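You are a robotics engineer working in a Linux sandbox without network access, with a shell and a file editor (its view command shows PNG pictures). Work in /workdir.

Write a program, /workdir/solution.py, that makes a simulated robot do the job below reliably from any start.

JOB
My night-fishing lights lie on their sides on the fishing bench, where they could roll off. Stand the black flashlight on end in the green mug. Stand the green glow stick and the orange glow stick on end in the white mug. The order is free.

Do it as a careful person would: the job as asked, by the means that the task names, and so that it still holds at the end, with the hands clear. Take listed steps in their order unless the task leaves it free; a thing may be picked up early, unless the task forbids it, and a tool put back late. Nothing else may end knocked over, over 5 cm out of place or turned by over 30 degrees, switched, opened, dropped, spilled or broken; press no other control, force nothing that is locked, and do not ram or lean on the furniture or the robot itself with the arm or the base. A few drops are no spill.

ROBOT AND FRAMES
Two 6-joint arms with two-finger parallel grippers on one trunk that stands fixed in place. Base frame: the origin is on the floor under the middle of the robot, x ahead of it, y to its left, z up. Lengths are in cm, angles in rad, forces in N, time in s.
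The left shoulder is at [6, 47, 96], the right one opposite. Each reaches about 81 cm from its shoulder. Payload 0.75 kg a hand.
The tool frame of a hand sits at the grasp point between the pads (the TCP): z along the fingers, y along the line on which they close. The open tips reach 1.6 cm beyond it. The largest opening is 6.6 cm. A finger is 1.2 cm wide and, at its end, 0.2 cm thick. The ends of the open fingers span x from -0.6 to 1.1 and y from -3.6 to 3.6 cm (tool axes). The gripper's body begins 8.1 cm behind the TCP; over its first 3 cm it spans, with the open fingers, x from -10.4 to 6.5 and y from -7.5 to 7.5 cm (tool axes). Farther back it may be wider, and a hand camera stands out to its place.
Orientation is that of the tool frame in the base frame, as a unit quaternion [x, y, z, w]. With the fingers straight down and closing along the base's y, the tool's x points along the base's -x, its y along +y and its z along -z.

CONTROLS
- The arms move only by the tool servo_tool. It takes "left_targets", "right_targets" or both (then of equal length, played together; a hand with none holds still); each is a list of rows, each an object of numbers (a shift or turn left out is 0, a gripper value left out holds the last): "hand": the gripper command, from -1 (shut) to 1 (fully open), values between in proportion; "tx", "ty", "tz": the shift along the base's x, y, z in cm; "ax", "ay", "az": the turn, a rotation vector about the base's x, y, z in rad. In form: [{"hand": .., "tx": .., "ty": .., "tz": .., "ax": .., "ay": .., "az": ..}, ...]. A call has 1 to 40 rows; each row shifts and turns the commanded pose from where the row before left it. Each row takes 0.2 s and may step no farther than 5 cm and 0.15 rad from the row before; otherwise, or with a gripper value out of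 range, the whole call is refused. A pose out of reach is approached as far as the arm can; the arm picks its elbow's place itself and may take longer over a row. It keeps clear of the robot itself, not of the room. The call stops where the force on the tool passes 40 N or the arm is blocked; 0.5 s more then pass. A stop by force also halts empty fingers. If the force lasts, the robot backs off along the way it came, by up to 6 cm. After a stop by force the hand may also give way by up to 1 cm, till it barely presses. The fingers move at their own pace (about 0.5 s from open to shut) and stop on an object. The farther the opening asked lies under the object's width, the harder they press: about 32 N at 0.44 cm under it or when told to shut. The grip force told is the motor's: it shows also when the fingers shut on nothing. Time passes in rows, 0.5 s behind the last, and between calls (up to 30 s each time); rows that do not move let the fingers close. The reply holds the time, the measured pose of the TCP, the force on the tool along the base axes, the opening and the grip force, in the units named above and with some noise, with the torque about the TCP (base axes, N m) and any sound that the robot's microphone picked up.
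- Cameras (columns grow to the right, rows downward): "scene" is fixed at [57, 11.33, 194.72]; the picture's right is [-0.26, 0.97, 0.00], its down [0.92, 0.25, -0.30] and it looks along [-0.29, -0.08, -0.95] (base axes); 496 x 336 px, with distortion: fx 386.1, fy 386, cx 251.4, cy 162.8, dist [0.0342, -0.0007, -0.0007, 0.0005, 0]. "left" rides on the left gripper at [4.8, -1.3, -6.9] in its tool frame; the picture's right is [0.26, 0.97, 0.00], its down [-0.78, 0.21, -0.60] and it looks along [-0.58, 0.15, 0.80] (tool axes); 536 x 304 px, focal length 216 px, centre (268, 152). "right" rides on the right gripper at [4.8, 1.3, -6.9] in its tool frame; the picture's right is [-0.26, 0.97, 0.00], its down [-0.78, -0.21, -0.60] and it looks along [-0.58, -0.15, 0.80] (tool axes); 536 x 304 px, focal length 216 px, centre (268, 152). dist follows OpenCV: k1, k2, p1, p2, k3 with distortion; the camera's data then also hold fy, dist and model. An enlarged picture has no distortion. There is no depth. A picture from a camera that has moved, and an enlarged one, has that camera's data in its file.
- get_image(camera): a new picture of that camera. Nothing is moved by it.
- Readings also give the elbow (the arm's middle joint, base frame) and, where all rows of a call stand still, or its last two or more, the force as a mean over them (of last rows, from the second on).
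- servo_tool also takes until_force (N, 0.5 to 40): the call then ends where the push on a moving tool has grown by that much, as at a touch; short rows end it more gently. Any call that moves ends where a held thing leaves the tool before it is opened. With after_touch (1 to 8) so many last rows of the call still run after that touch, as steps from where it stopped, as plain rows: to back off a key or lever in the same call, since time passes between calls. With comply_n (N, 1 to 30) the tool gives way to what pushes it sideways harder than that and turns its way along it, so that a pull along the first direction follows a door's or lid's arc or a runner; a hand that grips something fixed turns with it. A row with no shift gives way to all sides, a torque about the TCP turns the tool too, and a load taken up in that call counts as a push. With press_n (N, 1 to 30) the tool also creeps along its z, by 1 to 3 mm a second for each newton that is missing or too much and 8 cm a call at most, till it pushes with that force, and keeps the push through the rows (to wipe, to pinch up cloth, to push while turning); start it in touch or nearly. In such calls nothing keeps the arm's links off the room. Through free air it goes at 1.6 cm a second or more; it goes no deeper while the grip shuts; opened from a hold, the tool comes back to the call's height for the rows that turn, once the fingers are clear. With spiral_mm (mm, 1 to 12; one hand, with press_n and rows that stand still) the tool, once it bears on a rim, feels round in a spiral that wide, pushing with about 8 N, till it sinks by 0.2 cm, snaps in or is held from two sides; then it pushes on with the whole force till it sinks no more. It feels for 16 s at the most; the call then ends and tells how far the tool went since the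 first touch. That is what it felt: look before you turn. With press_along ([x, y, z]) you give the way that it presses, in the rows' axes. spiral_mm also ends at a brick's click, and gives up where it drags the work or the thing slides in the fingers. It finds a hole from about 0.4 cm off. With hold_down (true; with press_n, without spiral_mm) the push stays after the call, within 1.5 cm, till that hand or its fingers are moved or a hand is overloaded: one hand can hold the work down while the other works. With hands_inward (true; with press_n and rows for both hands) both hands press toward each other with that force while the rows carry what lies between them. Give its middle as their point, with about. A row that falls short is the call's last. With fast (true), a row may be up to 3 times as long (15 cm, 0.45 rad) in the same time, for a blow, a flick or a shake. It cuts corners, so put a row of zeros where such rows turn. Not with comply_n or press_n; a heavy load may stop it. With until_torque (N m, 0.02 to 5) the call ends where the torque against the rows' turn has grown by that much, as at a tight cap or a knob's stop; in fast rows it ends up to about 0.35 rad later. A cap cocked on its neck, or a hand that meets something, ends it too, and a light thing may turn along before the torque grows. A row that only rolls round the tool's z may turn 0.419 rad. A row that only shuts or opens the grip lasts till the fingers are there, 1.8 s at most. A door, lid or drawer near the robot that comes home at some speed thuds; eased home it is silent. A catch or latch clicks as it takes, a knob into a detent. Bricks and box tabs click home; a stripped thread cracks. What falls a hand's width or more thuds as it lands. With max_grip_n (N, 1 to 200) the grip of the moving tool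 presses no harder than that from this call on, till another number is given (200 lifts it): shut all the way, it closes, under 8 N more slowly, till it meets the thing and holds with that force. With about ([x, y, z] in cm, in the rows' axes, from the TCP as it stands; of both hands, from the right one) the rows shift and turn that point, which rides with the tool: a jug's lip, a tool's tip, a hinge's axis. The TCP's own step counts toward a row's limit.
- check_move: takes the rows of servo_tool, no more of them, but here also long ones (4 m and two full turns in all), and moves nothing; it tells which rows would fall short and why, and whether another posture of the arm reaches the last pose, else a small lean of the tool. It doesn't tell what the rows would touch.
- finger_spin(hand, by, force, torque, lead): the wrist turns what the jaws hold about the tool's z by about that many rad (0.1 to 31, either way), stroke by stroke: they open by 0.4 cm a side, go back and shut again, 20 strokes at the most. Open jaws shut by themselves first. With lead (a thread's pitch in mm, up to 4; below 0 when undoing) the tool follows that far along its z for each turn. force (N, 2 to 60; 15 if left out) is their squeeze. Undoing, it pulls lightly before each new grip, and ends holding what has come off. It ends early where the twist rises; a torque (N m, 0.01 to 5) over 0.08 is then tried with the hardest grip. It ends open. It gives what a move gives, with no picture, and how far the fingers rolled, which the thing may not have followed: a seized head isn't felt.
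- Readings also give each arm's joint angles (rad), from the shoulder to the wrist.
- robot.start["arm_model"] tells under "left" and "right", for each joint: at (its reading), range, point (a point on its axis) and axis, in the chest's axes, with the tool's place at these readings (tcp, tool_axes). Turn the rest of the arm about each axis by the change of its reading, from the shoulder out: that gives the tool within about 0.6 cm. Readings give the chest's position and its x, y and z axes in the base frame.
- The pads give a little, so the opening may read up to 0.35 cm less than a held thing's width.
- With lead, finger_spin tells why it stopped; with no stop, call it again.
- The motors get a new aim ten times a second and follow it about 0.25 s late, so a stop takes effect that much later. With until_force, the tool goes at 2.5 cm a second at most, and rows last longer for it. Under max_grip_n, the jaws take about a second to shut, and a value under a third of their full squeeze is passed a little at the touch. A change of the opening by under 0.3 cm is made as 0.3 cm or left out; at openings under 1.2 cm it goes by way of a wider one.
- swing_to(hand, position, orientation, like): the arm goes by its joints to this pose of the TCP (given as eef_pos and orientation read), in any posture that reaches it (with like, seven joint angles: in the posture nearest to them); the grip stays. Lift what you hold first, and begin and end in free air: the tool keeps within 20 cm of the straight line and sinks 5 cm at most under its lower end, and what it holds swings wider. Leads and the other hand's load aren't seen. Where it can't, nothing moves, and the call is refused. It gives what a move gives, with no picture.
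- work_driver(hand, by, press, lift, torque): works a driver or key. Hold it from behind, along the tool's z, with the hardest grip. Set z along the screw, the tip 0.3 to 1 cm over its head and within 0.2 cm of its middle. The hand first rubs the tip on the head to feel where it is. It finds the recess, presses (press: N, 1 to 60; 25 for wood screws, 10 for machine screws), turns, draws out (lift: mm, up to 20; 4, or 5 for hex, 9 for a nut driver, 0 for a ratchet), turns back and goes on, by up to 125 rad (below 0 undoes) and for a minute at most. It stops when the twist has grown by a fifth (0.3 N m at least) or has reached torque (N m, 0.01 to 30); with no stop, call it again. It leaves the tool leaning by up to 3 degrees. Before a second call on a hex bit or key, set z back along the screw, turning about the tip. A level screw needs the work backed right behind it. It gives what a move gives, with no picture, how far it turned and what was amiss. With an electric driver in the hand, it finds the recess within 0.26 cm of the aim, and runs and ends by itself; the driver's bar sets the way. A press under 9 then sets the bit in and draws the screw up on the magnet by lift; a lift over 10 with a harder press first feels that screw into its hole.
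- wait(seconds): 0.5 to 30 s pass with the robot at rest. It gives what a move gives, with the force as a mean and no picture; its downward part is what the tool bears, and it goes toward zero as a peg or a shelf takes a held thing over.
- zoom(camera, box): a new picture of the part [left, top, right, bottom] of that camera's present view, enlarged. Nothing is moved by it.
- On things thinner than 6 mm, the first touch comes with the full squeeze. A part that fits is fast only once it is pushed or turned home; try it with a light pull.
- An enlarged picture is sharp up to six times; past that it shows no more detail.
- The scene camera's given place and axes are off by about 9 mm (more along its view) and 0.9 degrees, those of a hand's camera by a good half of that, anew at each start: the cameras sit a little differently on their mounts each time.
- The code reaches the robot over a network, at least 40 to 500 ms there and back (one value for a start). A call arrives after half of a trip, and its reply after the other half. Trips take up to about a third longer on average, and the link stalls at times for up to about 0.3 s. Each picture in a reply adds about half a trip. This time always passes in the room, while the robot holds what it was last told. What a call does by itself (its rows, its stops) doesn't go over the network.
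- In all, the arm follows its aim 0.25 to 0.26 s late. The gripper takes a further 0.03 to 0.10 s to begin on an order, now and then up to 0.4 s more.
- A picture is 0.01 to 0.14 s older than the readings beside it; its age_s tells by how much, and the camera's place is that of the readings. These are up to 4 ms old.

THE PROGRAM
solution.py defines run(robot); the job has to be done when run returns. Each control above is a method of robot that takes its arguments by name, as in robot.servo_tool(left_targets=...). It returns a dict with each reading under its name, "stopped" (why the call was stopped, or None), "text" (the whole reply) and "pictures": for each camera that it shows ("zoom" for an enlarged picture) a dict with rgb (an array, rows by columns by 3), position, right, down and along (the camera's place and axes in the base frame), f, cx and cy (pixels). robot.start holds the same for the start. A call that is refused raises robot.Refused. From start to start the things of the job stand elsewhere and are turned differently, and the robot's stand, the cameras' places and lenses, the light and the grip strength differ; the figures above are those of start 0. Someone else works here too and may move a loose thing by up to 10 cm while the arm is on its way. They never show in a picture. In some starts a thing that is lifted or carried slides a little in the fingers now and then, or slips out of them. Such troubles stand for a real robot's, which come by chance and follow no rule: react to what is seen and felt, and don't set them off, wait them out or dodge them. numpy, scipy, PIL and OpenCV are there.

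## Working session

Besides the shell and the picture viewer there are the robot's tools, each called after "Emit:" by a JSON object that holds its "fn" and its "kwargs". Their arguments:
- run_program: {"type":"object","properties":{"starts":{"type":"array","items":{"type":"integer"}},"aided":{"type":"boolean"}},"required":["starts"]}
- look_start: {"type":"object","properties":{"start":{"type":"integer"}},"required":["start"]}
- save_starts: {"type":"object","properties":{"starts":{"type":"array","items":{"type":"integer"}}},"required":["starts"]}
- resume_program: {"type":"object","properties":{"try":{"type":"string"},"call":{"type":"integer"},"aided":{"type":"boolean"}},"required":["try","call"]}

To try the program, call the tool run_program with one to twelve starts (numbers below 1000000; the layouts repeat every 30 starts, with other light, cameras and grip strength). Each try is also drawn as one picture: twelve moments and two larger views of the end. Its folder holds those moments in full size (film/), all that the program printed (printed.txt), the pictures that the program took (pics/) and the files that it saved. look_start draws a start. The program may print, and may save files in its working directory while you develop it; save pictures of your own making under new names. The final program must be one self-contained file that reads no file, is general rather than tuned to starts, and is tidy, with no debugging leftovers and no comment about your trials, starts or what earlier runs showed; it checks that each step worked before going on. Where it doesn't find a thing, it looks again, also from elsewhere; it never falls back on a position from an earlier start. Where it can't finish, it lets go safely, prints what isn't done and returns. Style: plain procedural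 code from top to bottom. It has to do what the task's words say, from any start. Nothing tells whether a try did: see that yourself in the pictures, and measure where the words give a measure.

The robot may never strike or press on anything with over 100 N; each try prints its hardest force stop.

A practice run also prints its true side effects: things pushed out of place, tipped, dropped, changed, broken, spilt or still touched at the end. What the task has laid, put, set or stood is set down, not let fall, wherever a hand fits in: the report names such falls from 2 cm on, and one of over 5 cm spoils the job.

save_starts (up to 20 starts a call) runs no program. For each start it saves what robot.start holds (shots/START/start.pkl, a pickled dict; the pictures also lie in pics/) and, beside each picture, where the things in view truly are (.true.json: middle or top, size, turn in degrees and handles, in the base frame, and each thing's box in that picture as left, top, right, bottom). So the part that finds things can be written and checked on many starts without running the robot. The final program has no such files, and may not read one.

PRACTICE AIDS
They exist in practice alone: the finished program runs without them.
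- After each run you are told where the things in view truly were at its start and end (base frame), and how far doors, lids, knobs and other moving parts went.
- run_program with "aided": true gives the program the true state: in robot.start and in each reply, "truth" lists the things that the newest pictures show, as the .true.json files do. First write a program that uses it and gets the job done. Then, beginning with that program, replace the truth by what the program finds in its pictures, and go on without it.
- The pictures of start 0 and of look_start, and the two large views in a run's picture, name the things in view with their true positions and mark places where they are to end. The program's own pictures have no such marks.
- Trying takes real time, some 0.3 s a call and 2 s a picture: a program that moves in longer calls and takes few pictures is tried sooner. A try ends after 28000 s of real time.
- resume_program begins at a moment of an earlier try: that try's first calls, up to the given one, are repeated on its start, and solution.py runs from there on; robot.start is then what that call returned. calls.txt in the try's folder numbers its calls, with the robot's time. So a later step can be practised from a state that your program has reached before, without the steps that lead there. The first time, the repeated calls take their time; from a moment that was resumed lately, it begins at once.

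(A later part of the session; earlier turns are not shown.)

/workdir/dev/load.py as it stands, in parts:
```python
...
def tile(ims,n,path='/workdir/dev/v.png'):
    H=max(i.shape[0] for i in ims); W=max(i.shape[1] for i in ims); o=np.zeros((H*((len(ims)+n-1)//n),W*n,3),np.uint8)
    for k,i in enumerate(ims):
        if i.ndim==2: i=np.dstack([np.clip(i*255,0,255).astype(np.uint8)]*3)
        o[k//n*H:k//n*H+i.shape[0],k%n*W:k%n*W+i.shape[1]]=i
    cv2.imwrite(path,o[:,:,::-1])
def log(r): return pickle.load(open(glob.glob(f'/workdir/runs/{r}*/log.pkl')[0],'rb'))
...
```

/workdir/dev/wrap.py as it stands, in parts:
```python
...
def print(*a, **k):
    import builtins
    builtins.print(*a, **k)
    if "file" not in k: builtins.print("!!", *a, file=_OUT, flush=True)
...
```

Emit:
{"fn": "run_program", "kwargs": {"starts": [150,152,153,154,155,157,158,160,161,163,164,165], "aided": true}}

```text
start 150: the program ran to its end; ended at 259 s after 157 calls; force stops 0; side effects: none; picture: runs/021_start150/film.png
truly, at the start (base frame, cm): flashlight middle [39.4, -29.0, 90.0], turned 99.0 degrees; mug middle [51.1, -28.0, 92.7], turned -100.0 degrees; glow stick middle [46.9, -14.5, 88.7], turned -133.0 degrees; mug middle [46.5, 4.5, 92.7], turned 171.0 degrees; glow stick middle [40.2, 16.4, 88.7], turned 165.0 degrees; aerator switch middle [49.4, 32.5, 98.5], turned to -0.0 degrees (shut 0.0, open 50.0); minnow pail middle [63.1, 32.0, 96.0], turned -90.0 degrees; ice maker start button middle [62.1, -26.0, 94.0], slid to -0.0 (shut 0.0, open 0.4); morel mushroom middle [47.3, -46.8, 89.3], turned 164.0 degrees; morel mushroom middle [47.2, -51.9, 89.3], turned 172.0 degrees
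truly, at the end (base frame, cm): flashlight middle [51.5, -26.2, 93.7], turned 98.0 degrees; mug middle [51.1, -27.9, 92.7], turned -100.0 degrees; glow stick middle [47.0, 4.2, 95.7], turned -125.0 degrees; mug middle [46.5, 4.5, 92.7], turned 171.0 degrees; glow stick middle [50.8, 4.5, 95.7], turned -8.0 degrees; aerator switch middle [49.4, 32.5, 98.5], turned to -0.0 degrees (shut 0.0, open 50.0); morel mushroom middle [47.3, -46.8, 89.3], turned 164.0 degrees; morel mushroom middle [47.2, -51.9, 89.3], turned 172.0 degrees; minnow pail middle [63.1, 32.0, 96.0], turned -90.0 degrees; morel mushroom middle [58.3, -47.2, 89.3], turned -163.0 degrees; morel mushroom middle [58.2, -42.1, 89.3], turned -176.0 degrees; morel mushroom middle [58.2, -51.9, 89.3], turned 172.0 degrees
truly, parts that move: aerator switch turns from 0 (shut) to 50 (open) degrees: -0 at the start, -0 to -0 on the way, -0 at the end; ice maker start button slides from 0 (shut) to 4 (open) mm: -0 at the start, -0 to -0 on the way, -0 at the end; dehydrator door turns from 0 (shut) to 120 (open) degrees: 0 at the start, 0 to 0 on the way, 0 at the end; ice maker lid turns from 0 (shut) to 100 (open) degrees: -0 at the start, -0 to -0 on the way, -0 at the end; camp cabinet third drawer slides from 0 (shut) to 392 (open) mm: 0 at the start, 0 to 0 on the way, 0 at the end; camp cabinet top drawer slides from 0 (shut) to 392 (open) mm: 0 at the start, 0 to 0 on the way, 0 at the end; scale hook slides from 0 (shut) to 35 (open) mm: -0 at the start, -0 to -0 on the way, -0 at the end
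The flashlight stands in the green mug.
The green stick stands in the white mug.
The orange stick stands in the white mug.

start 152: the program ran to its end; ended at 210 s after 161 calls; force stops 0; side effects: none; picture: runs/021_start152/film.png
truly, at the start (base frame, cm): flashlight middle [36.9, -29.2, 90.0], turned 98.0 degrees; mug middle [47.8, -31.8, 92.7], turned 18.0 degrees; glow stick middle [46.0, -16.4, 88.7], turned 36.0 degrees; mug middle [50.8, 4.0, 92.7], turned -64.0 degrees; glow stick middle [54.1, 17.6, 88.7], turned 170.0 degrees; aerator switch middle [49.4, 32.5, 98.5], turned to -0.0 degrees (shut 0.0, open 50.0); minnow pail middle [63.1, 32.0, 96.0], turned -90.0 degrees; ice maker start button middle [62.1, -26.0, 94.0], slid to -0.0 (shut 0.0, open 0.4); morel mushroom middle [47.3, -46.8, 89.3], turned 164.0 degrees; ice maker lid middle [72.7, -19.8, 109.4], turned to -0.0 degrees (shut 0.0, open 100.0); morel mushroom middle [58.2, -42.1, 89.3], turned -176.0 degrees
truly, at the end (base frame, cm): flashlight middle [45.8, -32.3, 93.7], turned 37.0 degrees; mug middle [47.6, -31.7, 92.7], turned 19.0 degrees; glow stick middle [48.1, 5.9, 95.7], turned -69.0 degrees; mug middle [50.8, 4.0, 92.7], turned -64.0 degrees; glow stick middle [52.0, 5.8, 95.7], turned -48.0 degrees; aerator switch middle [49.4, 32.5, 98.5], turned to -0.0 degrees (shut 0.0, open 50.0); morel mushroom middle [47.3, -46.8, 89.3], turned 164.0 degrees; morel mushroom middle [47.2, -51.9, 89.3], turned 172.0 degrees; minnow pail middle [63.1, 32.0, 96.0], turned -90.0 degrees; morel mushroom middle [58.2, -51.9, 89.3], turned 172.0 degrees; morel mushroom middle [58.3, -47.2, 89.3], turned -163.0 degrees; morel mushroom middle [58.2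, -42.1, 89.3], turned -176.0 degrees; dehydrator door middle [57.0, -80.4, 103.2], turned to 0.0 degrees (shut 0.0, open 120.0)
truly, parts that move: aerator switch turns from 0 (shut) to 50 (open) degrees: -0 at the start, -0 to -0 on the way, -0 at the end; ice maker start button slides from 0 (shut) to 4 (open) mm: -0 at the start, -0 to -0 on the way, -0 at the end; ice maker lid turns from 0 (shut) to 100 (open) degrees: -0 at the start, -0 to -0 on the way, -0 at the end; dehydrator door turns from 0 (shut) to 120 (open) degrees: 0 at the start, 0 to 0 on the way, 0 at the end; scale hook slides from 0 (shut) to 35 (open) mm: -0 at the start, -0 to -0 on the way, -0 at the end; camp cabinet third drawer slides from 0 (shut) to 392 (open) mm: 0 at the start, 0 to 0 on the way, 0 at the end; camp cabinet top drawer slides from 0 (shut) to 392 (open) mm: 0 at the start, 0 to 0 on the way, 0 at the end
The flashlight stands in the green mug.
The green stick stands in the white mug.
The orange stick stands in the white mug.

start 153: the program ran to its end; ended at 256 s after 172 calls; force stops 0; side effects: none; picture: runs/021_start153/film.png
truly, at the start (base frame, cm): flashlight middle [32.3, -20.6, 90.0], turned 83.0 degrees; mug middle [46.7, -14.1, 92.7], turned 1.0 degrees; glow stick middle [36.4, -2.2, 88.7], turned -140.0 degrees; mug middle [45.2, 13.6, 92.7], turned -2.0 degrees; glow stick middle [38.2, 27.9, 88.7], turned 72.0 degrees; ice maker start button middle [57.1, -16.0, 94.0], slid to -0.0 (shut 0.0, open 0.4); aerator switch middle [44.4, 42.5, 98.5], turned to -0.0 degrees (shut 0.0, open 50.0); morel mushroom middle [42.3, -36.8, 89.3], turned 164.0 degrees; ice maker lid middle [67.7, -9.8, 109.4], turned to -0.0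 degrees (shut 0.0, open 100.0); morel mushroom middle [53.2, -32.1, 89.3], turned -176.0 degrees; morel mushroom middle [42.2, -41.9, 89.3], turned 172.0 degrees
truly, at the end (base frame, cm): flashlight middle [45.0, -14.4, 93.7], turned 12.0 degrees; mug middle [46.8, -14.2, 92.7], turned 2.0 degrees; glow stick middle [45.3, 13.1, 95.7], turned 12.0 degrees; mug middle [45.2, 13.6, 92.7], turned -2.0 degrees; glow stick middle [42.0, 13.7, 95.7], turned -159.0 degrees; aerator switch middle [44.4, 42.5, 98.5], turned to -0.0 degrees (shut 0.0, open 50.0); morel mushroom middle [42.2, -41.9, 89.3], turned 172.0 degrees; morel mushroom middle [42.3, -36.8, 89.3], turned 164.0 degrees; minnow pail middle [58.1, 42.0, 96.0], turned -90.0 degrees; dehydrator door middle [52.0, -70.4, 103.2], turned to 0.0 degrees (shut 0.0, open 120.0); morel mushroom middle [53.2, -41.9, 89.3], turned 172.0 degrees; morel mushroom middle [53.3, -37.2, 89.3], turned -163.0 degrees; morel mushroom middle [53.2, -32.1, 89.3], turned -176.0 degrees
truly, parts that move: ice maker start button slides from 0 (shut) to 4 (open) mm: -0 at the start, -0 to -0 on the way, -0 at the end; aerator switch turns from 0 (shut) to 50 (open) degrees: -0 at the start, -0 to -0 on the way, -0 at the end; ice maker lid turns from 0 (shut) to 100 (open) degrees: -0 at the start, -0 to -0 on the way, -0 at the end; dehydrator door turns from 0 (shut) to 120 (open) degrees: 0 at the start, 0 to 0 on the way, 0 at the end; camp cabinet top drawer slides from 0 (shut) to 392 (open) mm: 0 at the start, 0 to 0 on the way, 0 at the end; camp cabinet third drawer slides from 0 (shut) to 392 (open) mm: 0 at the start, 0 to 0 on the way, 0 at the end; scale hook slides from 0 (shut) to 35 (open) mm: -0 at the start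, -0 to -0 on the way, -0 at the end
The flashlight is not where it was.
The green mug doesn't show below the flashlight.
The flashlight stands in the green mug.
The green stick stands in the white mug.
The orange stick stands in the white mug.

start 154: the program ran to its end; ended at 294 s after 172 calls; force stops 0; side effects: none; picture: runs/021_start154/film.png
truly, at the start (base frame, cm): flashlight middle [38.6, -34.7, 90.0], turned -73.0 degrees; mug middle [50.7, -30.9, 92.7], turned -48.0 degrees; glow stick middle [46.8, -15.1, 88.7], turned -50.0 degrees; mug middle [45.1, 2.6, 92.7], turned -154.0 degrees; glow stick middle [50.2, 17.0, 88.7], turned 155.0 degrees; aerator switch middle [49.4, 32.5, 98.5], turned to -0.0 degrees (shut 0.0, open 50.0); minnow pail middle [63.1, 32.0, 96.0], turned -90.0 degrees; ice maker start button middle [62.1, -26.0, 94.0], slid to -0.0 (shut 0.0, open 0.4); morel mushroom middle [47.3, -46.8, 89.3], turned 164.0 degrees; ice maker lid middle [72.7, -19.8, 109.4], turned to -0.0 degrees (shut 0.0, open 100.0); morel mushroom middle [58.2, -42.1, 89.3], turned -176.0 degrees
truly, at the end (base frame, cm): flashlight middle [49.3, -29.6, 93.7], turned 154.0 degrees; mug middle [50.4, -30.6, 92.7], turned -43.0 degrees; glow stick middle [45.4, 2.9, 95.7], turned 17.0 degrees; mug middle [45.1, 2.6, 92.7], turned -154.0 degrees; glow stick middle [49.1, 4.4, 95.7], turned 44.0 degrees; aerator switch middle [49.4, 32.5, 98.5], turned to -0.0 degrees (shut 0.0, open 50.0); morel mushroom middle [47.3, -46.8, 89.3], turned 164.0 degrees; morel mushroom middle [47.2, -51.9, 89.3], turned 172.0 degrees; minnow pail middle [63.1, 32.0, 96.0], turned -90.0 degrees; morel mushroom middle [58.3, -47.2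, 89.3], turned -163.0 degrees; morel mushroom middle [58.2, -51.9, 89.3], turned 172.0 degrees; morel mushroom middle [58.2, -42.1, 89.3], turned -176.0 degrees; dehydrator door middle [57.0, -80.4, 103.2], turned to 0.0 degrees (shut 0.0, open 120.0)
truly, parts that move: aerator switch turns from 0 (shut) to 50 (open) degrees: -0 at the start, -0 to -0 on the way, -0 at the end; ice maker start button slides from 0 (shut) to 4 (open) mm: -0 at the start, -0 to -0 on the way, -0 at the end; ice maker lid turns from 0 (shut) to 100 (open) degrees: -0 at the start, -0 to -0 on the way, -0 at the end; dehydrator door turns from 0 (shut) to 120 (open) degrees: 0 at the start, 0 to 0 on the way, 0 at the end; camp cabinet third drawer slides from 0 (shut) to 392 (open) mm: 0 at the start, 0 to 0 on the way, 0 at the end; scale hook slides from 0 (shut) to 35 (open) mm: -0 at the start, -0 to -0 on the way, -0 at the end
The orange stick is not where it was.
The flashlight stands in the green mug.
The green stick stands in the white mug.
The orange stick stands in the white mug.

start 155: the program ran to its end; ended at 334 s after 168 calls; force stops 0; side effects: none; picture: runs/021_start155/film.png
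truly, at the start (base frame, cm): flashlight middle [32.5, -43.3, 90.0], turned -95.0 degrees; mug middle [44.2, -23.0, 92.7], turned 180.0 degrees; glow stick middle [34.0, -20.8, 88.7], turned 99.0 degrees; mug middle [42.2, 5.4, 92.7], turned 23.0 degrees; glow stick middle [37.2, 16.6, 88.7], turned -22.0 degrees; aerator switch middle [44.4, 37.5, 98.5], turned to -0.0 degrees (shut 0.0, open 50.0); minnow pail middle [58.1, 37.0, 96.0], turned -90.0 degrees; morel mushroom middle [42.3, -41.8, 89.3], turned 164.0 degrees; ice maker start button middle [57.1, -21.0, 94.0], slid to -0.0 (shut 0.0, open 0.4); morel mushroom middle [42.2, -46.9, 89.3], turned 172.0 degrees; morel mushroom middle [53.2, -37.1, 89.3], turned -176.0 degrees; ice maker lid middle [67.7, -14.8, 109.4], turned to -0.0 degrees (shut 0.0, open 100.0); morel mushroom middle [53.3, -42.2, 89.3], turned -163.0 degrees; morel mushroom middle [53.2, -46.9, 89.3], turned 172.0 degrees
truly, at the end (base frame, cm): flashlight middle [45.5, -23.3, 93.7], turned -159.0 degrees; mug middle [44.2, -23.0, 92.7], turned 180.0 degrees; glow stick middle [38.7, 4.9, 95.7], turned -48.0 degrees; mug middle [42.2, 5.4, 92.7], turned 23.0 degrees; glow stick middle [42.3, 6.1, 95.7], turned -136.0 degrees; aerator switch middle [44.4, 37.5, 98.5], turned to -0.0 degrees (shut 0.0, open 50.0); morel mushroom middle [42.2, -46.9, 89.3], turned 172.0 degrees; morel mushroom middle [42.3, -41.8, 89.3], turned 164.0 degrees; minnow pail middle [58.1, 37.0, 96.0], turned -90.0 degrees; morel mushroom middle [53.2, -46.9, 89.3], turned 172.0 degrees; morel mushroom middle [53.3, -42.2, 89.3], turned -163.0 degrees; morel mushroom middle [53.2, -37.1, 89.3], turned -176.0 degrees; dehydrator door middle [52.0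, -75.4, 103.2], turned to 0.0 degrees (shut 0.0, open 120.0); ice maker start button middle [57.1, -21.0, 94.0], slid to -0.0 (shut 0.0, open 0.4)
truly, parts that move: aerator switch turns from 0 (shut) to 50 (open) degrees: -0 at the start, -0 to -0 on the way, -0 at the end; ice maker start button slides from 0 (shut) to 4 (open) mm: -0 at the start, -0 to -0 on the way, -0 at the end; ice maker lid turns from 0 (shut) to 100 (open) degrees: -0 at the start, -0 to -0 on the way, -0 at the end; dehydrator door turns from 0 (shut) to 120 (open) degrees: 0 at the start, 0 to 0 on the way, 0 at the end; camp cabinet top drawer slides from 0 (shut) to 392 (open) mm: 0 at the start, 0 to 0 on the way, 0 at the end; scale hook slides from 0 (shut) to 35 (open) mm: -0 at the start, -0 to -0 on the way, -0 at the end
The flashlight is not where it was.
The flashlight stands in the green mug.
The green stick stands in the white mug.
The orange stick stands in the white mug.

start 157: the program ran to its end; ended at 265 s after 176 calls; force stops 0; side effects: none; picture: runs/021_start157/film.png
truly, at the start (base frame, cm): flashlight middle [38.0, -25.8, 90.0], turned -81.0 degrees; mug middle [50.0, -25.7, 92.7], turned -122.0 degrees; glow stick middle [40.4, -11.8, 88.7], turned 93.0 degrees; mug middle [48.6, 7.1, 92.7], turned 15.0 degrees; glow stick middle [44.7, 21.9, 88.7], turned -163.0 degrees; aerator switch middle [49.4, 37.5, 98.5], turned to -0.0 degrees (shut 0.0, open 50.0); minnow pail middle [63.1, 37.0, 96.0], turned -90.0 degrees; ice maker start button middle [62.1, -21.0, 94.0], slid to -0.0 (shut 0.0, open 0.4); morel mushroom middle [47.3, -41.8, 89.3], turned 164.0 degrees
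truly, at the end (base frame, cm): flashlight middle [51.4, -24.7, 93.7], turned 86.0 degrees; mug middle [50.0, -25.7, 92.7], turned -122.0 degrees; glow stick middle [45.6, 7.4, 95.7], turned 77.0 degrees; mug middle [48.6, 7.1, 92.7], turned 15.0 degrees; glow stick middle [48.4, 6.9, 95.7], turned 22.0 degrees; aerator switch middle [49.4, 37.5, 98.5], turned to -0.0 degrees (shut 0.0, open 50.0); morel mushroom middle [47.2, -46.9, 89.3], turned 172.0 degrees; morel mushroom middle [47.3, -41.8, 89.3], turned 164.0 degrees; minnow pail middle [63.1, 37.0, 96.0], turned -90.0 degrees; morel mushroom middle [58.3, -46.9, 89.3], turned 172.0 degrees; morel mushroom middle [58.3, -42.2, 89.3], turned -163.0 degrees; morel mushroom middle [58.3, -37.1, 89.3], turned -176.0 degrees; dehydrator door middle [57.0, -75.4, 103.2], turned to 0.0 degrees (shut 0.0, open 120.0)
truly, parts that move: aerator switch turns from 0 (shut) to 50 (open) degrees: -0 at the start, -0 to -0 on the way, -0 at the end; ice maker start button slides from 0 (shut) to 4 (open) mm: -0 at the start, -0 to -0 on the way, -0 at the end; dehydrator door turns from 0 (shut) to 120 (open) degrees: 0 at the start, 0 to 0 on the way, 0 at the end; ice maker lid turns from 0 (shut) to 100 (open) degrees: -0 at the start, -0 to -0 on the way, -0 at the end; camp cabinet top drawer slides from 0 (shut) to 392 (open) mm: 0 at the start, 0 to 0 on the way, 0 at the end; scale hook slides from 0 (shut) to 35 (open) mm: -0 at the start, -0 to -0 on the way, -0 at the end
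   STOPPED 77 stopped in row 7 (right hand): the held thing left the tool; the commanded pose is now the measured one
The flashlight is not in the fingers.
The flashlight stands in the green mug.
The green stick stands in the white mug.
The orange stick stands in the white mug.

start 158: the program ran to its end; ended at 255 s after 164 calls; force stops 0; side effects: none; picture: runs/021_start158/film.png
truly, at the start (base frame, cm): flashlight middle [49.9, -32.3, 90.0], turned -171.0 degrees; mug middle [54.2, -23.0, 92.7], turned 180.0 degrees; glow stick middle [53.5, -10.2, 88.7], turned 63.0 degrees; mug middle [57.4, 11.0, 92.7], turned -7.0 degrees; glow stick middle [45.3, 13.5, 88.7], turned -94.0 degrees; aerator switch middle [54.4, 37.5, 98.5], turned to -0.0 degrees (shut 0.0, open 50.0); minnow pail middle [68.1, 37.0, 96.0], turned -90.0 degrees; morel mushroom middle [52.3, -41.8, 89.3], turned 164.0 degrees; ice maker start button middle [67.1, -21.0, 94.0], slid to -0.0 (shut 0.0, open 0.4); morel mushroom middle [52.2, -46.9, 89.3], turned 172.0 degrees
truly, at the end (base frame, cm): flashlight middle [55.5, -23.4, 93.7], turned -163.0 degrees; mug middle [53.9, -23.4, 92.7], turned -180.0 degrees; glow stick middle [54.3, 11.4, 95.7], turned -56.0 degrees; mug middle [57.4, 11.0, 92.7], turned -7.0 degrees; glow stick middle [56.9, 11.0, 95.7], turned -173.0 degrees; aerator switch middle [54.4, 37.5, 98.5], turned to -0.0 degrees (shut 0.0, open 50.0); morel mushroom middle [52.2, -46.9, 89.3], turned 172.0 degrees; morel mushroom middle [52.3, -41.8, 89.3], turned 164.0 degrees; minnow pail middle [68.1, 37.0, 96.0], turned -90.0 degrees; morel mushroom middle [63.3, -46.9, 89.3], turned 172.0 degrees; morel mushroom middle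 [63.3, -42.2, 89.3], turned -163.0 degrees
truly, parts that move: aerator switch turns from 0 (shut) to 50 (open) degrees: -0 at the start, -0 to -0 on the way, -0 at the end; ice maker start button slides from 0 (shut) to 4 (open) mm: -0 at the start, -0 to -0 on the way, -0 at the end; dehydrator door turns from 0 (shut) to 120 (open) degrees: 0 at the start, 0 to 0 on the way, 0 at the end; ice maker lid turns from 0 (shut) to 100 (open) degrees: -0 at the start, -0 to -0 on the way, -0 at the end; camp cabinet top drawer slides from 0 (shut) to 392 (open) mm: 0 at the start, 0 to 0 on the way, 0 at the end; camp cabinet third drawer slides from 0 (shut) to 392 (open) mm: 0 at the start, 0 to 0 on the way, 0 at the end; scale hook slides from 0 (shut) to 35 (open) mm: -0 at the start, -0 to -0 on the way, -0 at the end
The flashlight is not where it was.
The flashlight stands in the green mug.
The green stick stands in the white mug.
The orange stick stands in the white mug.

start 160: the program ran to its end; ended at 235 s after 151 calls; force stops 0; side effects: none; picture: runs/021_start160/film.png
truly, at the start (base frame, cm): flashlight middle [33.6, -26.2, 90.0], turned -95.0 degrees; mug middle [41.7, -13.5, 92.7], turned 27.0 degrees; glow stick middle [45.9, -3.2, 88.7], turned -15.0 degrees; mug middle [43.0, 12.7, 92.7], turned -99.0 degrees; glow stick middle [38.2, 28.5, 88.7], turned -108.0 degrees; ice maker start button middle [57.1, -16.0, 94.0], slid to -0.0 (shut 0.0, open 0.4); aerator switch middle [44.4, 42.5, 98.5], turned to -0.0 degrees (shut 0.0, open 50.0); morel mushroom middle [42.3, -36.8, 89.3], turned 164.0 degrees; ice maker lid middle [67.7, -9.8, 109.4], turned to -0.0 degrees (shut 0.0, open 100.0); morel mushroom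 middle [53.2, -32.1, 89.3], turned -176.0 degrees; morel mushroom middle [42.2, -41.9, 89.3], turned 172.0 degrees
truly, at the end (base frame, cm): flashlight middle [39.9, -14.4, 93.7], turned 43.0 degrees; mug middle [41.7, -13.5, 92.7], turned 27.0 degrees; glow stick middle [44.9, 15.2, 95.7], turned 124.0 degrees; mug middle [43.0, 12.7, 92.7], turned -99.0 degrees; glow stick middle [41.1, 14.8, 95.7], turned -148.0 degrees; aerator switch middle [44.4, 42.5, 98.5], turned to -0.0 degrees (shut 0.0, open 50.0); morel mushroom middle [42.2, -41.9, 89.3], turned 172.0 degrees; morel mushroom middle [42.3, -36.8, 89.3], turned 164.0 degrees; minnow pail middle [58.1, 42.0, 96.0], turned -90.0 degrees; dehydrator door middle [52.0, -70.4, 103.2], turned to 0.0 degrees (shut 0.0, open 120.0); morel mushroom middle [53.2, -41.9, 89.3], turned 172.0 degrees; morel mushroom middle [53.2, -32.1, 89.3], turned -176.0 degrees
truly, parts that move: ice maker start button slides from 0 (shut) to 4 (open) mm: -0 at the start, -0 to -0 on the way, -0 at the end; aerator switch turns from 0 (shut) to 50 (open) degrees: -0 at the start, -0 to -0 on the way, -0 at the end; ice maker lid turns from 0 (shut) to 100 (open) degrees: -0 at the start, -0 to -0 on the way, -0 at the end; dehydrator door turns from 0 (shut) to 120 (open) degrees: 0 at the start, 0 to 0 on the way, 0 at the end; camp cabinet third drawer slides from 0 (shut) to 392 (open) mm: 0 at the start, 0 to 0 on the way, 0 at the end
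The flashlight stands in the green mug.
The green stick stands in the white mug.
The orange stick stands in the white mug.

start 161: the program ran to its end; ended at 201 s after 152 calls; force stops 0; side effects: none; picture: runs/021_start161/film.png
truly, at the start (base frame, cm): flashlight middle [43.4, -34.0, 90.0], turned -178.0 degrees; mug middle [49.2, -23.0, 92.7], turned 180.0 degrees; glow stick middle [50.4, -15.4, 88.7], turned -1.0 degrees; mug middle [41.5, 7.4, 92.7], turned -86.0 degrees; glow stick middle [50.0, 19.2, 88.7], turned 173.0 degrees; aerator switch middle [49.4, 37.5, 98.5], turned to -0.0 degrees (shut 0.0, open 50.0); minnow pail middle [63.1, 37.0, 96.0], turned -90.0 degrees; morel mushroom middle [47.3, -41.8, 89.3], turned 164.0 degrees; ice maker start button middle [62.1, -21.0, 94.0], slid to -0.0 (shut 0.0, open 0.4); morel mushroom middle [47.2, -46.9, 89.3], turned 172.0 degrees; morel mushroom middle [58.2, -37.1, 89.3], turned -176.0 degrees
truly, at the end (base frame, cm): flashlight middle [51.2, -23.8, 93.7], turned -141.0 degrees; mug middle [49.1, -23.0, 92.7], turned -179.0 degrees; glow stick middle [42.7, 9.0, 95.7], turned 105.0 degrees; mug middle [41.5, 7.4, 92.7], turned -86.0 degrees; glow stick middle [39.6, 9.6, 95.7], turned -168.0 degrees; aerator switch middle [49.4, 37.5, 98.5], turned to -0.0 degrees (shut 0.0, open 50.0); morel mushroom middle [47.2, -46.9, 89.3], turned 172.0 degrees; morel mushroom middle [47.3, -41.8, 89.3], turned 164.0 degrees; minnow pail middle [63.1, 37.0, 96.0], turned -90.0 degrees; morel mushroom middle [58.2, -46.9, 89.3], turned 172.0 degrees; morel mushroom middle [58.3, -42.2, 89.3], turned -163.0 degrees; dehydrator door middle [57.0, -75.4, 103.2],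 turned to 0.0 degrees (shut 0.0, open 120.0); morel mushroom middle [58.2, -37.1, 89.3], turned -176.0 degrees
truly, parts that move: aerator switch turns from 0 (shut) to 50 (open) degrees: -0 at the start, -0 to -0 on the way, -0 at the end; ice maker start button slides from 0 (shut) to 4 (open) mm: -0 at the start, -0 to -0 on the way, -0 at the end; dehydrator door turns from 0 (shut) to 120 (open) degrees: 0 at the start, 0 to 0 on the way, 0 at the end; ice maker lid turns from 0 (shut) to 100 (open) degrees: -0 at the start, -0 to -0 on the way, -0 at the end; camp cabinet third drawer slides from 0 (shut) to 392 (open) mm: 0 at the start, 0 to 0 on the way, 0 at the end; scale hook slides from 0 (shut) to 35 (open) mm: -0 at the start, -0 to -0 on the way, -0 at the end
The flashlight stands in the green mug.
The green stick stands in the white mug.
The orange stick stands in the white mug.

start 163: the program ran to its end; ended at 289 s after 187 calls; force stops 0; side effects: none; picture: runs/021_start163/film.png
truly, at the start (base frame, cm): flashlight middle [34.6, -32.2, 90.0], turned -90.0 degrees; mug middle [43.6, -24.0, 92.7], turned -96.0 degrees; glow stick middle [34.8, -12.2, 88.7], turned -101.0 degrees; mug middle [45.4, 2.8, 92.7], turned -92.0 degrees; glow stick middle [45.5, 17.8, 88.7], turned 137.0 degrees; aerator switch middle [44.4, 37.5, 98.5], turned to -0.0 degrees (shut 0.0, open 50.0); minnow pail middle [58.1, 37.0, 96.0], turned -90.0 degrees; morel mushroom middle [42.3, -41.8, 89.3], turned 164.0 degrees; ice maker start button middle [57.1, -21.0, 94.0], slid to -0.0 (shut 0.0, open 0.4); morel mushroom middle [42.2, -46.9, 89.3], turned 172.0 degrees; morel mushroom middle [53.2, -37.1, 89.3], turned -176.0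 degrees; ice maker lid middle [67.7, -14.8, 109.4], turned to -0.0 degrees (shut 0.0, open 100.0); morel mushroom middle [53.3, -42.2, 89.3], turned -163.0 degrees; morel mushroom middle [53.2, -46.9, 89.3], turned 172.0 degrees
truly, at the end (base frame, cm): flashlight middle [43.5, -23.1, 93.7], turned -86.0 degrees; mug middle [43.6, -24.1, 92.7], turned -97.0 degrees; glow stick middle [47.3, 4.8, 95.7], turned -48.0 degrees; mug middle [45.4, 2.8, 92.7], turned -92.0 degrees; glow stick middle [43.2, 4.7, 95.7], turned -129.0 degrees; morel mushroom middle [42.2, -46.9, 89.3], turned 172.0 degrees; morel mushroom middle [42.3, -41.8, 89.3], turned 164.0 degrees; minnow pail middle [58.1, 37.0, 96.0], turned -90.0 degrees; morel mushroom middle [53.2, -46.9, 89.3], turned 172.0 degrees; morel mushroom middle [53.3, -42.2, 89.3], turned -163.0 degrees; morel mushroom middle [53.2, -37.1, 89.3], turned -176.0 degrees; dehydrator door middle [52.0, -75.4, 103.2], turned to 0.0 degrees (shut 0.0, open 120.0)
truly, parts that move: aerator switch turns from 0 (shut) to 50 (open) degrees: -0 at the start, -0 to -0 on the way, -0 at the end; ice maker start button slides from 0 (shut) to 4 (open) mm: -0 at the start, -0 to -0 on the way, -0 at the end; ice maker lid turns from 0 (shut) to 100 (open) degrees: -0 at the start, -0 to -0 on the way, -0 at the end; dehydrator door turns from 0 (shut) to 120 (open) degrees: 0 at the start, 0 to 0 on the way, 0 at the end; scale hook slides from 0 (shut) to 35 (open) mm: -0 at the start, -0 to -0 on the way, -0 at the end
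The orange stick is not in the fingers.
The flashlight stands in the green mug.
The green stick stands in the white mug.
The orange stick stands in the white mug.

start 164: the program ran to its end; ended at 333 s after 194 calls; force stops 0; side effects: none; picture: runs/021_start164/film.png
truly, at the start (base frame, cm): flashlight middle [40.7, -27.7, 90.0], turned 166.0 degrees; mug middle [37.5, -16.9, 92.7], turned 168.0 degrees; glow stick middle [46.2, -6.4, 88.7], turned -9.0 degrees; mug middle [45.1, 12.3, 92.7], turned -94.0 degrees; glow stick middle [34.9, 25.0, 88.7], turned -174.0 degrees; ice maker start button middle [57.1, -16.0, 94.0], slid to -0.0 (shut 0.0, open 0.4); morel mushroom middle [42.3, -36.8, 89.3], turned 164.0 degrees; ice maker lid middle [67.7, -9.8, 109.4], turned to -0.0 degrees (shut 0.0, open 100.0); morel mushroom middle [53.2, -32.1, 89.3], turned -176.0 degrees; morel mushroom middle [42.2, -41.9, 89.3], turned 172.0 degrees
truly, at the end (base frame, cm): flashlight middle [39.2, -17.3, 93.7], turned -173.0 degrees; mug middle [37.6, -16.9, 92.7], turned 169.0 degrees; glow stick middle [43.2, 14.5, 95.7], turned -31.0 degrees; mug middle [45.1, 12.3, 92.7], turned -94.0 degrees; glow stick middle [47.6, 14.0, 95.7], turned 1.0 degrees; morel mushroom middle [42.2, -41.9, 89.3], turned 172.0 degrees; morel mushroom middle [42.3, -36.8, 89.3], turned 164.0 degrees; minnow pail middle [58.1, 42.0, 96.0], turned -90.0 degrees; dehydrator door middle [52.0, -70.4, 103.2], turned to 0.0 degrees (shut 0.0, open 120.0); morel mushroom middle [53.2, -41.9, 89.3], turned 172.0 degrees; morel mushroom middle [53.3, -37.2, 89.3], turned -163.0 degrees; morel mushroom middle [53.2, -32.1, 89.3], turned -176.0 degrees
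truly, parts that move: ice maker start button slides from 0 (shut) to 4 (open) mm: -0 at the start, -0 to -0 on the way, -0 at the end; ice maker lid turns from 0 (shut) to 100 (open) degrees: -0 at the start, -0 to -0 on the way, -0 at the end; dehydrator door turns from 0 (shut) to 120 (open) degrees: 0 at the start, 0 to 0 on the way, 0 at the end; aerator switch turns from 0 (shut) to 50 (open) degrees: -0 at the start, -0 to -0 on the way, -0 at the end; camp cabinet top drawer slides from 0 (shut) to 392 (open) mm: 0 at the start, 0 to 0 on the way, 0 at the end; scale hook slides from 0 (shut) to 35 (open) mm: -0 at the start, -0 to -0 on the way, -0 at the end
   STOPPED 30 stopped in row 6 (left hand): the held thing left the tool; the commanded pose is now the measured one
The orange stick is not in the fingers.
The white mug doesn't show below the green stick.
The white mug doesn't show below the green stick.
The white mug doesn't show below the green stick.
The flashlight stands in the green mug.
The green stick stands in the white mug.
The orange stick stands in the white mug.

start 165: the program ran to its end; ended at 272 s after 190 calls; force stops 0; side effects: none; picture: runs/021_start165/film.png
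truly, at the start (base frame, cm): flashlight middle [44.1, -28.2, 90.0], turned 2.0 degrees; mug middle [56.5, -16.8, 92.7], turned 124.0 degrees; glow stick middle [44.1, -16.2, 88.7], turned 68.0 degrees; mug middle [48.3, 13.6, 92.7], turned -124.0 degrees; glow stick middle [48.0, 29.1, 88.7], turned -154.0 degrees; morel mushroom middle [52.3, -36.8, 89.3], turned 164.0 degrees; morel mushroom middle [52.2, -41.9, 89.3], turned 172.0 degrees; ice maker start button middle [67.1, -16.0, 94.0], slid to -0.0 (shut 0.0, open 0.4); morel mushroom middle [63.3, -32.1, 89.3], turned -176.0 degrees
truly, at the end (base frame, cm): flashlight middle [58.3, -19.2, 93.7], turned -43.0 degrees; mug middle [56.6, -16.9, 92.7], turned 124.0 degrees; glow stick middle [47.6, 14.8, 95.7], turned 17.0 degrees; mug middle [48.3, 13.6, 92.7], turned -123.0 degrees; glow stick middle [50.9, 15.9, 95.7], turned -112.0 degrees; morel mushroom middle [52.2, -41.9, 89.3], turned 172.0 degrees; morel mushroom middle [52.3, -36.8, 89.3], turned 164.0 degrees; minnow pail middle [68.1, 42.0, 96.0], turned -90.0 degrees; dehydrator door middle [62.0, -70.4, 103.2], turned to 0.0 degrees (shut 0.0, open 120.0); morel mushroom middle [63.3, -41.9, 89.3], turned 172.0 degrees
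truly, parts that move: ice maker start button slides from 0 (shut) to 4 (open) mm: -0 at the start, -0 to -0 on the way, -0 at the end; dehydrator door turns from 0 (shut) to 120 (open) degrees: 0 at the start, 0 to 0 on the way, 0 at the end; aerator switch turns from 0 (shut) to 50 (open) degrees: -0 at the start, -0 to -0 on the way, -0 at the end; ice maker lid turns from 0 (shut) to 100 (open) degrees: -0 at the start, -0 to -0 on the way, -0 at the end; camp cabinet top drawer slides from 0 (shut) to 392 (open) mm: 0 at the start, 0 to 0 on the way, 0 at the end; scale hook slides from 0 (shut) to 35 (open) mm: -0 at the start, -0 to -0 on the way, -0 at the end; camp cabinet third drawer slides from 0 (shut) to 392 (open) mm: 0 at the start, 0 to 0 on the way, 0 at the end
The flashlight stands in the green mug.
The green stick stands in the white mug.
The orange stick stands in the white mug.
```

```bash
cd /workdir; python dev/t_near.py '021*'; echo; python dev/t_rel.py '02[01]*' | awk '{ if ($2=="flashlight") f=f" "$4; else s=s" "$4 } END {print "flashlight",f; print "sticks",s}'; grep -E "fit_light|fit_mug|mug_below|!!|swing|locate_mug|plan_next" runs/021_start164/dev.txt | sed -n '/plan_next: green/,/lower_into_mug: True/p' | grep -v fit_light | cut -c1-140 | head -36
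```

```text
021_start150 [ 5.5  9.1 10.5] | 021_start152 [ 3.5  6.8 12. ] | 021_start153 [5.3 6.3 9.8] | 021_start154 [ 4.9  8.9 14.5] | 021_start155 [ 5.1  8.8 11.9] | 021_start157 [ 6.   4.5 15.2] | 021_start158 [ 7.2  8.7 15.8] | 021_start160 [ 4.4 11.8  9.2] | 021_start161 [ 6.8  8.2 13.4] | 021_start163 [ 6.1  8.7 12.1] | 021_start164 [ 7.7 11.   8.7] | 021_start165 [5.5 7.1 9.3] | 
flashlight  1.34 0.91 0.68 0.86 1.12 0.48 0.24 0.39 1.06 0.76 1.81 0.91 1.34 1.28 1.00 1.32 1.00 0.54 0.76 1.66
sticks  0.09 0.17 -0.00 0.14 0.06 -0.01 0.15 0.13 -0.04 0.16 0.17 -0.14 0.20 -0.04 0.08 0.26 0.12 0.01 0.03 0.13 0.23 0.18 0.18 0.04 0.15 -0.09 -0.03 0.01 -0.16 0.32 -0.05 -0.07 0.02 -0.05 -0.19 0.11 0.02 0.30 0.26 0.06
[87] plan_next: green stick left direct True slant 53 inset 3.0 y [0. 1. 0.] score 4.0 lift [-2.  1. 13.]
[89] swing: True [30.59 -2.92 97.79] q [ 1.32  0.54  1.2  -0.65  1.22  1.32]
[105] swing: True [ 32.85  12.31 114.57] q [ 1.19  0.46  0.8  -0.76  2.06 -1.47]
[106] fit_mug: mug [46.39 16.14 98.27] z[-0.01 -0.    1.  ] q [0.3  0.65]
[106] fit_mug: mug [46.93 16.27 97.67] z[0.01 0.   1.  ] q [0.26 0.6 ]
[106] fit_mug: mug [55.35  4.7  97.62] z[-0. -0.  1.] q [0.16 0.16]
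[106] fit_mug: mug [43.29  8.52 97.49] z[-0.  0.  1.] q [0.05 0.14]
[106] locate_mug: [46.27 16.11 98.17] twist [ 0.18 -0.36  0.15]
[107] swing: True [ 42.98  15.33 112.66] q [ 1.05  0.48  0.94 -0.98  1.8  -1.52]
[109] fit_mug_below: mug [45.65 15.23 98.17] z[-0.01 -0.01  1.  ] q [0.13 0.57]
[109] mug_below: None
!! The white mug doesn't show below the green stick.
[111] swing: True [ 37.32  15.37 113.49] q [ 0.99  0.37  0.88 -0.5   1.92 -1.55]
[112] fit_mug: mug [45.75 15.97 98.26] z[ 0.01 -0.02  1.  ] q [0.39 0.8 ]
[112] fit_mug: mug [45.98 15.99 97.85] z[0. 0. 1.] q [0.36 0.76]
[112] fit_mug: mug [56.24  4.84 97.5 ] z[-0. -0.  1.] q [0.23 0.23]
[112] fit_mug: mug [43.38  8.6  97.49] z[-0. -0.  1.] q [0.07 0.2 ]
[112] locate_mug: [45.85 15.74 98.31] twist [-0.6  -0.72 -0.25]
[113] swing: True [ 42.43  15.19 112.62] q [ 1.06  0.22  1.36 -0.97  1.4  -1.65]
[115] fit_mug_below: mug [46.94 14.55 98.31] z[-0.01 -0.    1.  ] q [0.11 0.67]
[115] mug_below: None
!! The white mug doesn't show below the green stick.
[117] swing: True [ 37.32   5.11 113.51] q [ 1.26  0.52  0.89 -1.03  1.67 -1.67]
[118] fit_mug: mug [46.07 15.59 98.92] z[-0.01 -0.01  1.  ] q [0.5  0.66]
[118] fit_mug: mug [46.75 16.47 97.65] z[0.   0.01 1.  ] q [0.42 0.54]
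[118] fit_mug: mug [40.46 13.71 97.44] z[0. 0. 1.] q [0.03 0.09]
[118] locate_mug: [45.85 15.41 98.67] twist [-0.76 -1.75 -0.57]
[119] swing: True [ 42.23  15.31 113.13] q [ 1.    0.02  1.61 -0.91  1.03 -1.87]
[121] fit_mug_below: mug [45.86 15.48 98.66] z[-0.01 -0.01  1.  ] q [0.15 0.59]
[121] mug_below: None
!! The white mug doesn't show below the green stick.
[123] swing: True [ 33.85   7.88 114.13] q [ 1.29  0.13  1.46 -1.    1.28 -1.73]
[124] fit_mug: mug [46.24 15.42 99.01] z[-0.01 -0.01  1.  ] q [0.52 0.67]
[124] fit_mug: mug [47.25 16.   97.69] z[ 0.01 -0.01  1.  ] q [0.41 0.52]
[124] fit_mug: mug [55.8   3.72 97.51] z[0.   0.01 1.  ] q [0.09 0.17]
[124] fit_mug: mug [31.55 22.69 97.41] z[ 0.01 -0.    1.  ] q [0.16 0.86]
```

```bash
cd /workdir && grep -E "fit_mug_below|mug_below|!!|swing|locate_mug|plan_next|go_to|touch|see_held" runs/021_start164/dev.txt | sed -n '/^\[12[4-9]\]/,/^\[15[0-9]\] plan_next/p' | cut -c1-130 | head -24; python - <<'E'
exec(open('/workdir/dev/load.py').read())
L=log('021_start164'); F=pickle.load(open('/workdir/runs/021_start164/fits.pkl','rb')); ims=[]
for i in (108,109,120,121):
    P=L[i][2]['pictures']; im=list(P.values())[0]['rgb'].copy()
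    for f in F:
        if f[0]==i:
            cv2.polylines(im,[cv2.convexHull((f[2]*8).astype(np.int32))],True,(255,0,255),1,cv2.LINE_AA,3); print(i,f[1],np.array(f[3]))
    ims.append(im)
tile(ims,2)
E
```

```text
[124] see_held: True tip in light [ 0.09  0.02 -3.4 ] slant 53
[124] locate_mug: [46.14 15.32 98.88] twist [-0.96 -2.1  -0.9 ]
[125] swing: True [ 42.67  15.45 113.18] q [ 0.91 -0.07  1.72 -0.76  0.76 -2.17]
[126] see_held: True tip in light [ 0.17  0.02 -3.37] slant 54
[127] fit_mug_below: mug [45.61 15.84 98.89] z[-0.01 -0.    1.  ] q [0.15 0.72]
[127] mug_below: [45.61 15.84 98.89]
[128] go_to: True [ 42.19  16.2  111.06] err [ 0.06 -0.05  0.13] 0.7 misses [0.15]
[129] see_held: True tip in light [ 0.17  0.01 -3.37] slant 54
[130] fit_mug_below: mug [45.54 15.83 98.92] z[-0.03 -0.    1.  ] q [0.17 0.84]
[130] mug_below: [45.54 15.83 98.92]
[131] go_to: True [ 42.13  16.21 107.09] err [-0.06 -0.06  0.18] 0.3 misses [0.2]
[132] see_held: True tip in light [ 0.11 -0.01 -3.39] slant 54
[132] fit_mug_below: mug [45.68 15.05 98.75] z[-0.03  0.    1.  ] q [0.13 0.49]
[132] mug_below: [45.68 15.05 98.75]
[135] go_to: True [ 42.22  15.47 101.63] err [-0.04  0.06 -0.03] 0.2 misses [0.36, 0.28, 0.08]
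[142] touch_down: z-nominal [0.8, 0.43, 0.67, 0.05, -0.14, -0.39, -0.68, -0.72, -0.72, -0.76] Fz [5.8, 7.4, 8.4, -2.4]
[146] locate_mug: [46.32 14.34 97.84] twist [-1.86 -2.64 -2.4 ]
[147] swing: True [ 30.32  47.01 116.66] q [ 0.02 -0.29  1.51 -0.02  1.97  0.02]
[152] plan_next: flashlight right direct True slant 52 inset 1.8 y [-0.18  0.98  0.  ] score 3.4 lift [ 0.  0. 13.]
108 green stick [0.6  0.98]
108 mug [0.13 0.57]
109 green stick [0.32 0.32]
109 mug [0.29 0.4 ]
120 green stick [0.61 1.  ]
120 mug [0.15 0.59]
121 green stick [0.79 0.79]
121 mug [0.32 0.39]
```

View /workdir/dev/v.png

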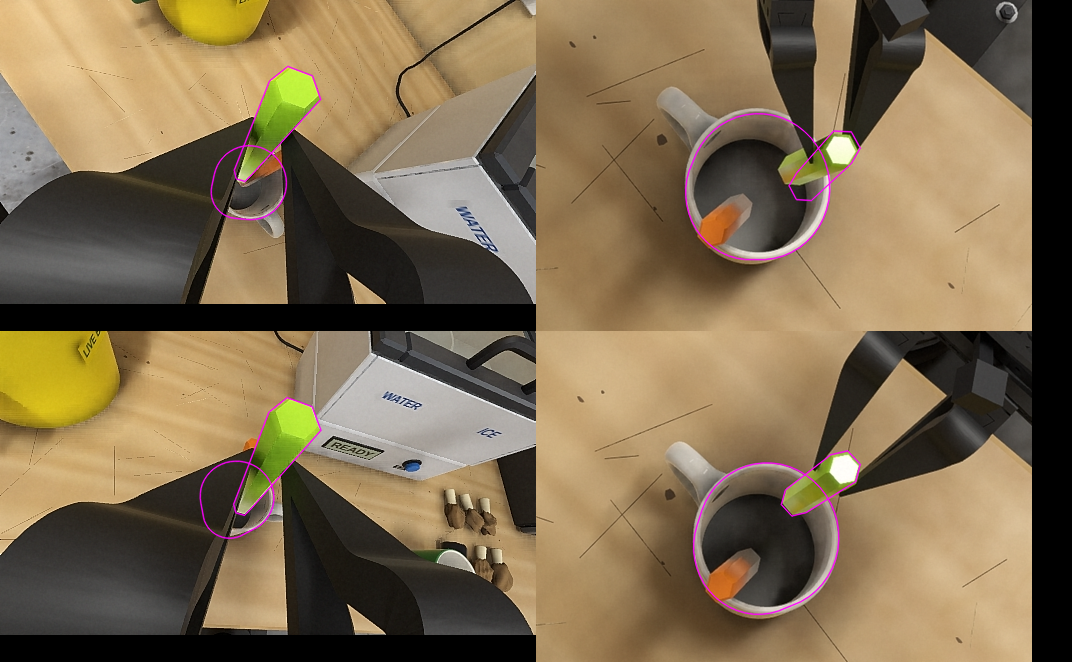

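```bash
cd /workdir && cat dev/t_above.py
```

```text
"""scene-camera fallback against truth and the hand's own fit"""
import sys; exec(open('/workdir/dev/load.py').read()); ims=[]
for d in sorted(glob.glob(f'/workdir/runs/{sys.argv[1]}')):
    L=pickle.load(open(d+'/log.pkl','rb')); S=pickle.load(open(d+'/states.pkl','rb'))
    base=[make_view(l[2]['pictures']['scene']) for l in L[1:8] if l[0]=='get_image'][0]
    for s in S:
        if s['fn']!='view_from_above': continue
        i,arm=s['i'],s['arm']; W=dict(things=s['things'],scene_shift=s['shift'],view=base); name=arm['held'][0]
        keep={}; f0=fit_light
        def fit_light(v,*a): r=f0(v,*a); keep.update(r=r,px=project(v,place(r[0],light_corners(name))),v=v); return r
        v=view_from_above(Replay(L,i),W,arm); fit_light=f0
        light=chain(tool_pose(arm),arm['held'][1]); T=L[i-1][2]['truth']+L[i][2].get('truth',[])
        t=min([t for t in T if t['name']=='glow stick'],key=lambda t:np.linalg.norm(t['centre']-light[0]))
        ms=[np.array(t['centre'])-1.87*level(np.radians(t['yaw'])) for t in T if t['name']=='mug']; mug=W['things']['white mug']
        tm=min(ms,key=lambda c:apart(c,mug[0])); ax=np.array(t['centre']); 
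        im=keep['v']['rgb'].copy(); cv2.polylines(im,[cv2.convexHull((keep['px']*8).astype(np.int32))],True,(0,0,255),1,cv2.LINE_AA,3); txt=f"{d[-6:]}:{i} {keep['r'][1]:.2f}"
        if v is not None:
            pose,sh,q=fit_mug_below(v,mug,4.5); e=((ax-tm)-(light[0]-pose[0]))[:2]
            cv2.drawContours(im,cv2.findContours(v['hidden'],cv2.RETR_LIST,cv2.CHAIN_APPROX_NONE)[0],-1,(0,120,255),1); drawhull(im,v,pose,mug_corners()); txt+=f' mug {sh:.2f}/{q:.2f} err {e[0]:.1f},{e[1]:.1f}'
        print(txt,'h',round(light[0][2]-95.7,1)); im=im[:,80:416].copy(); cv2.putText(im,txt.replace('0.','.'),(3,14),0,.42,(255,255,255),3); cv2.putText(im,txt.replace('0.','.'),(3,14),0,.42,(0,0,0),1); ims.append(im)
a=int(sys.argv[2]) if len(sys.argv)>2 else 0
tile(ims[a:a+15],5)
```

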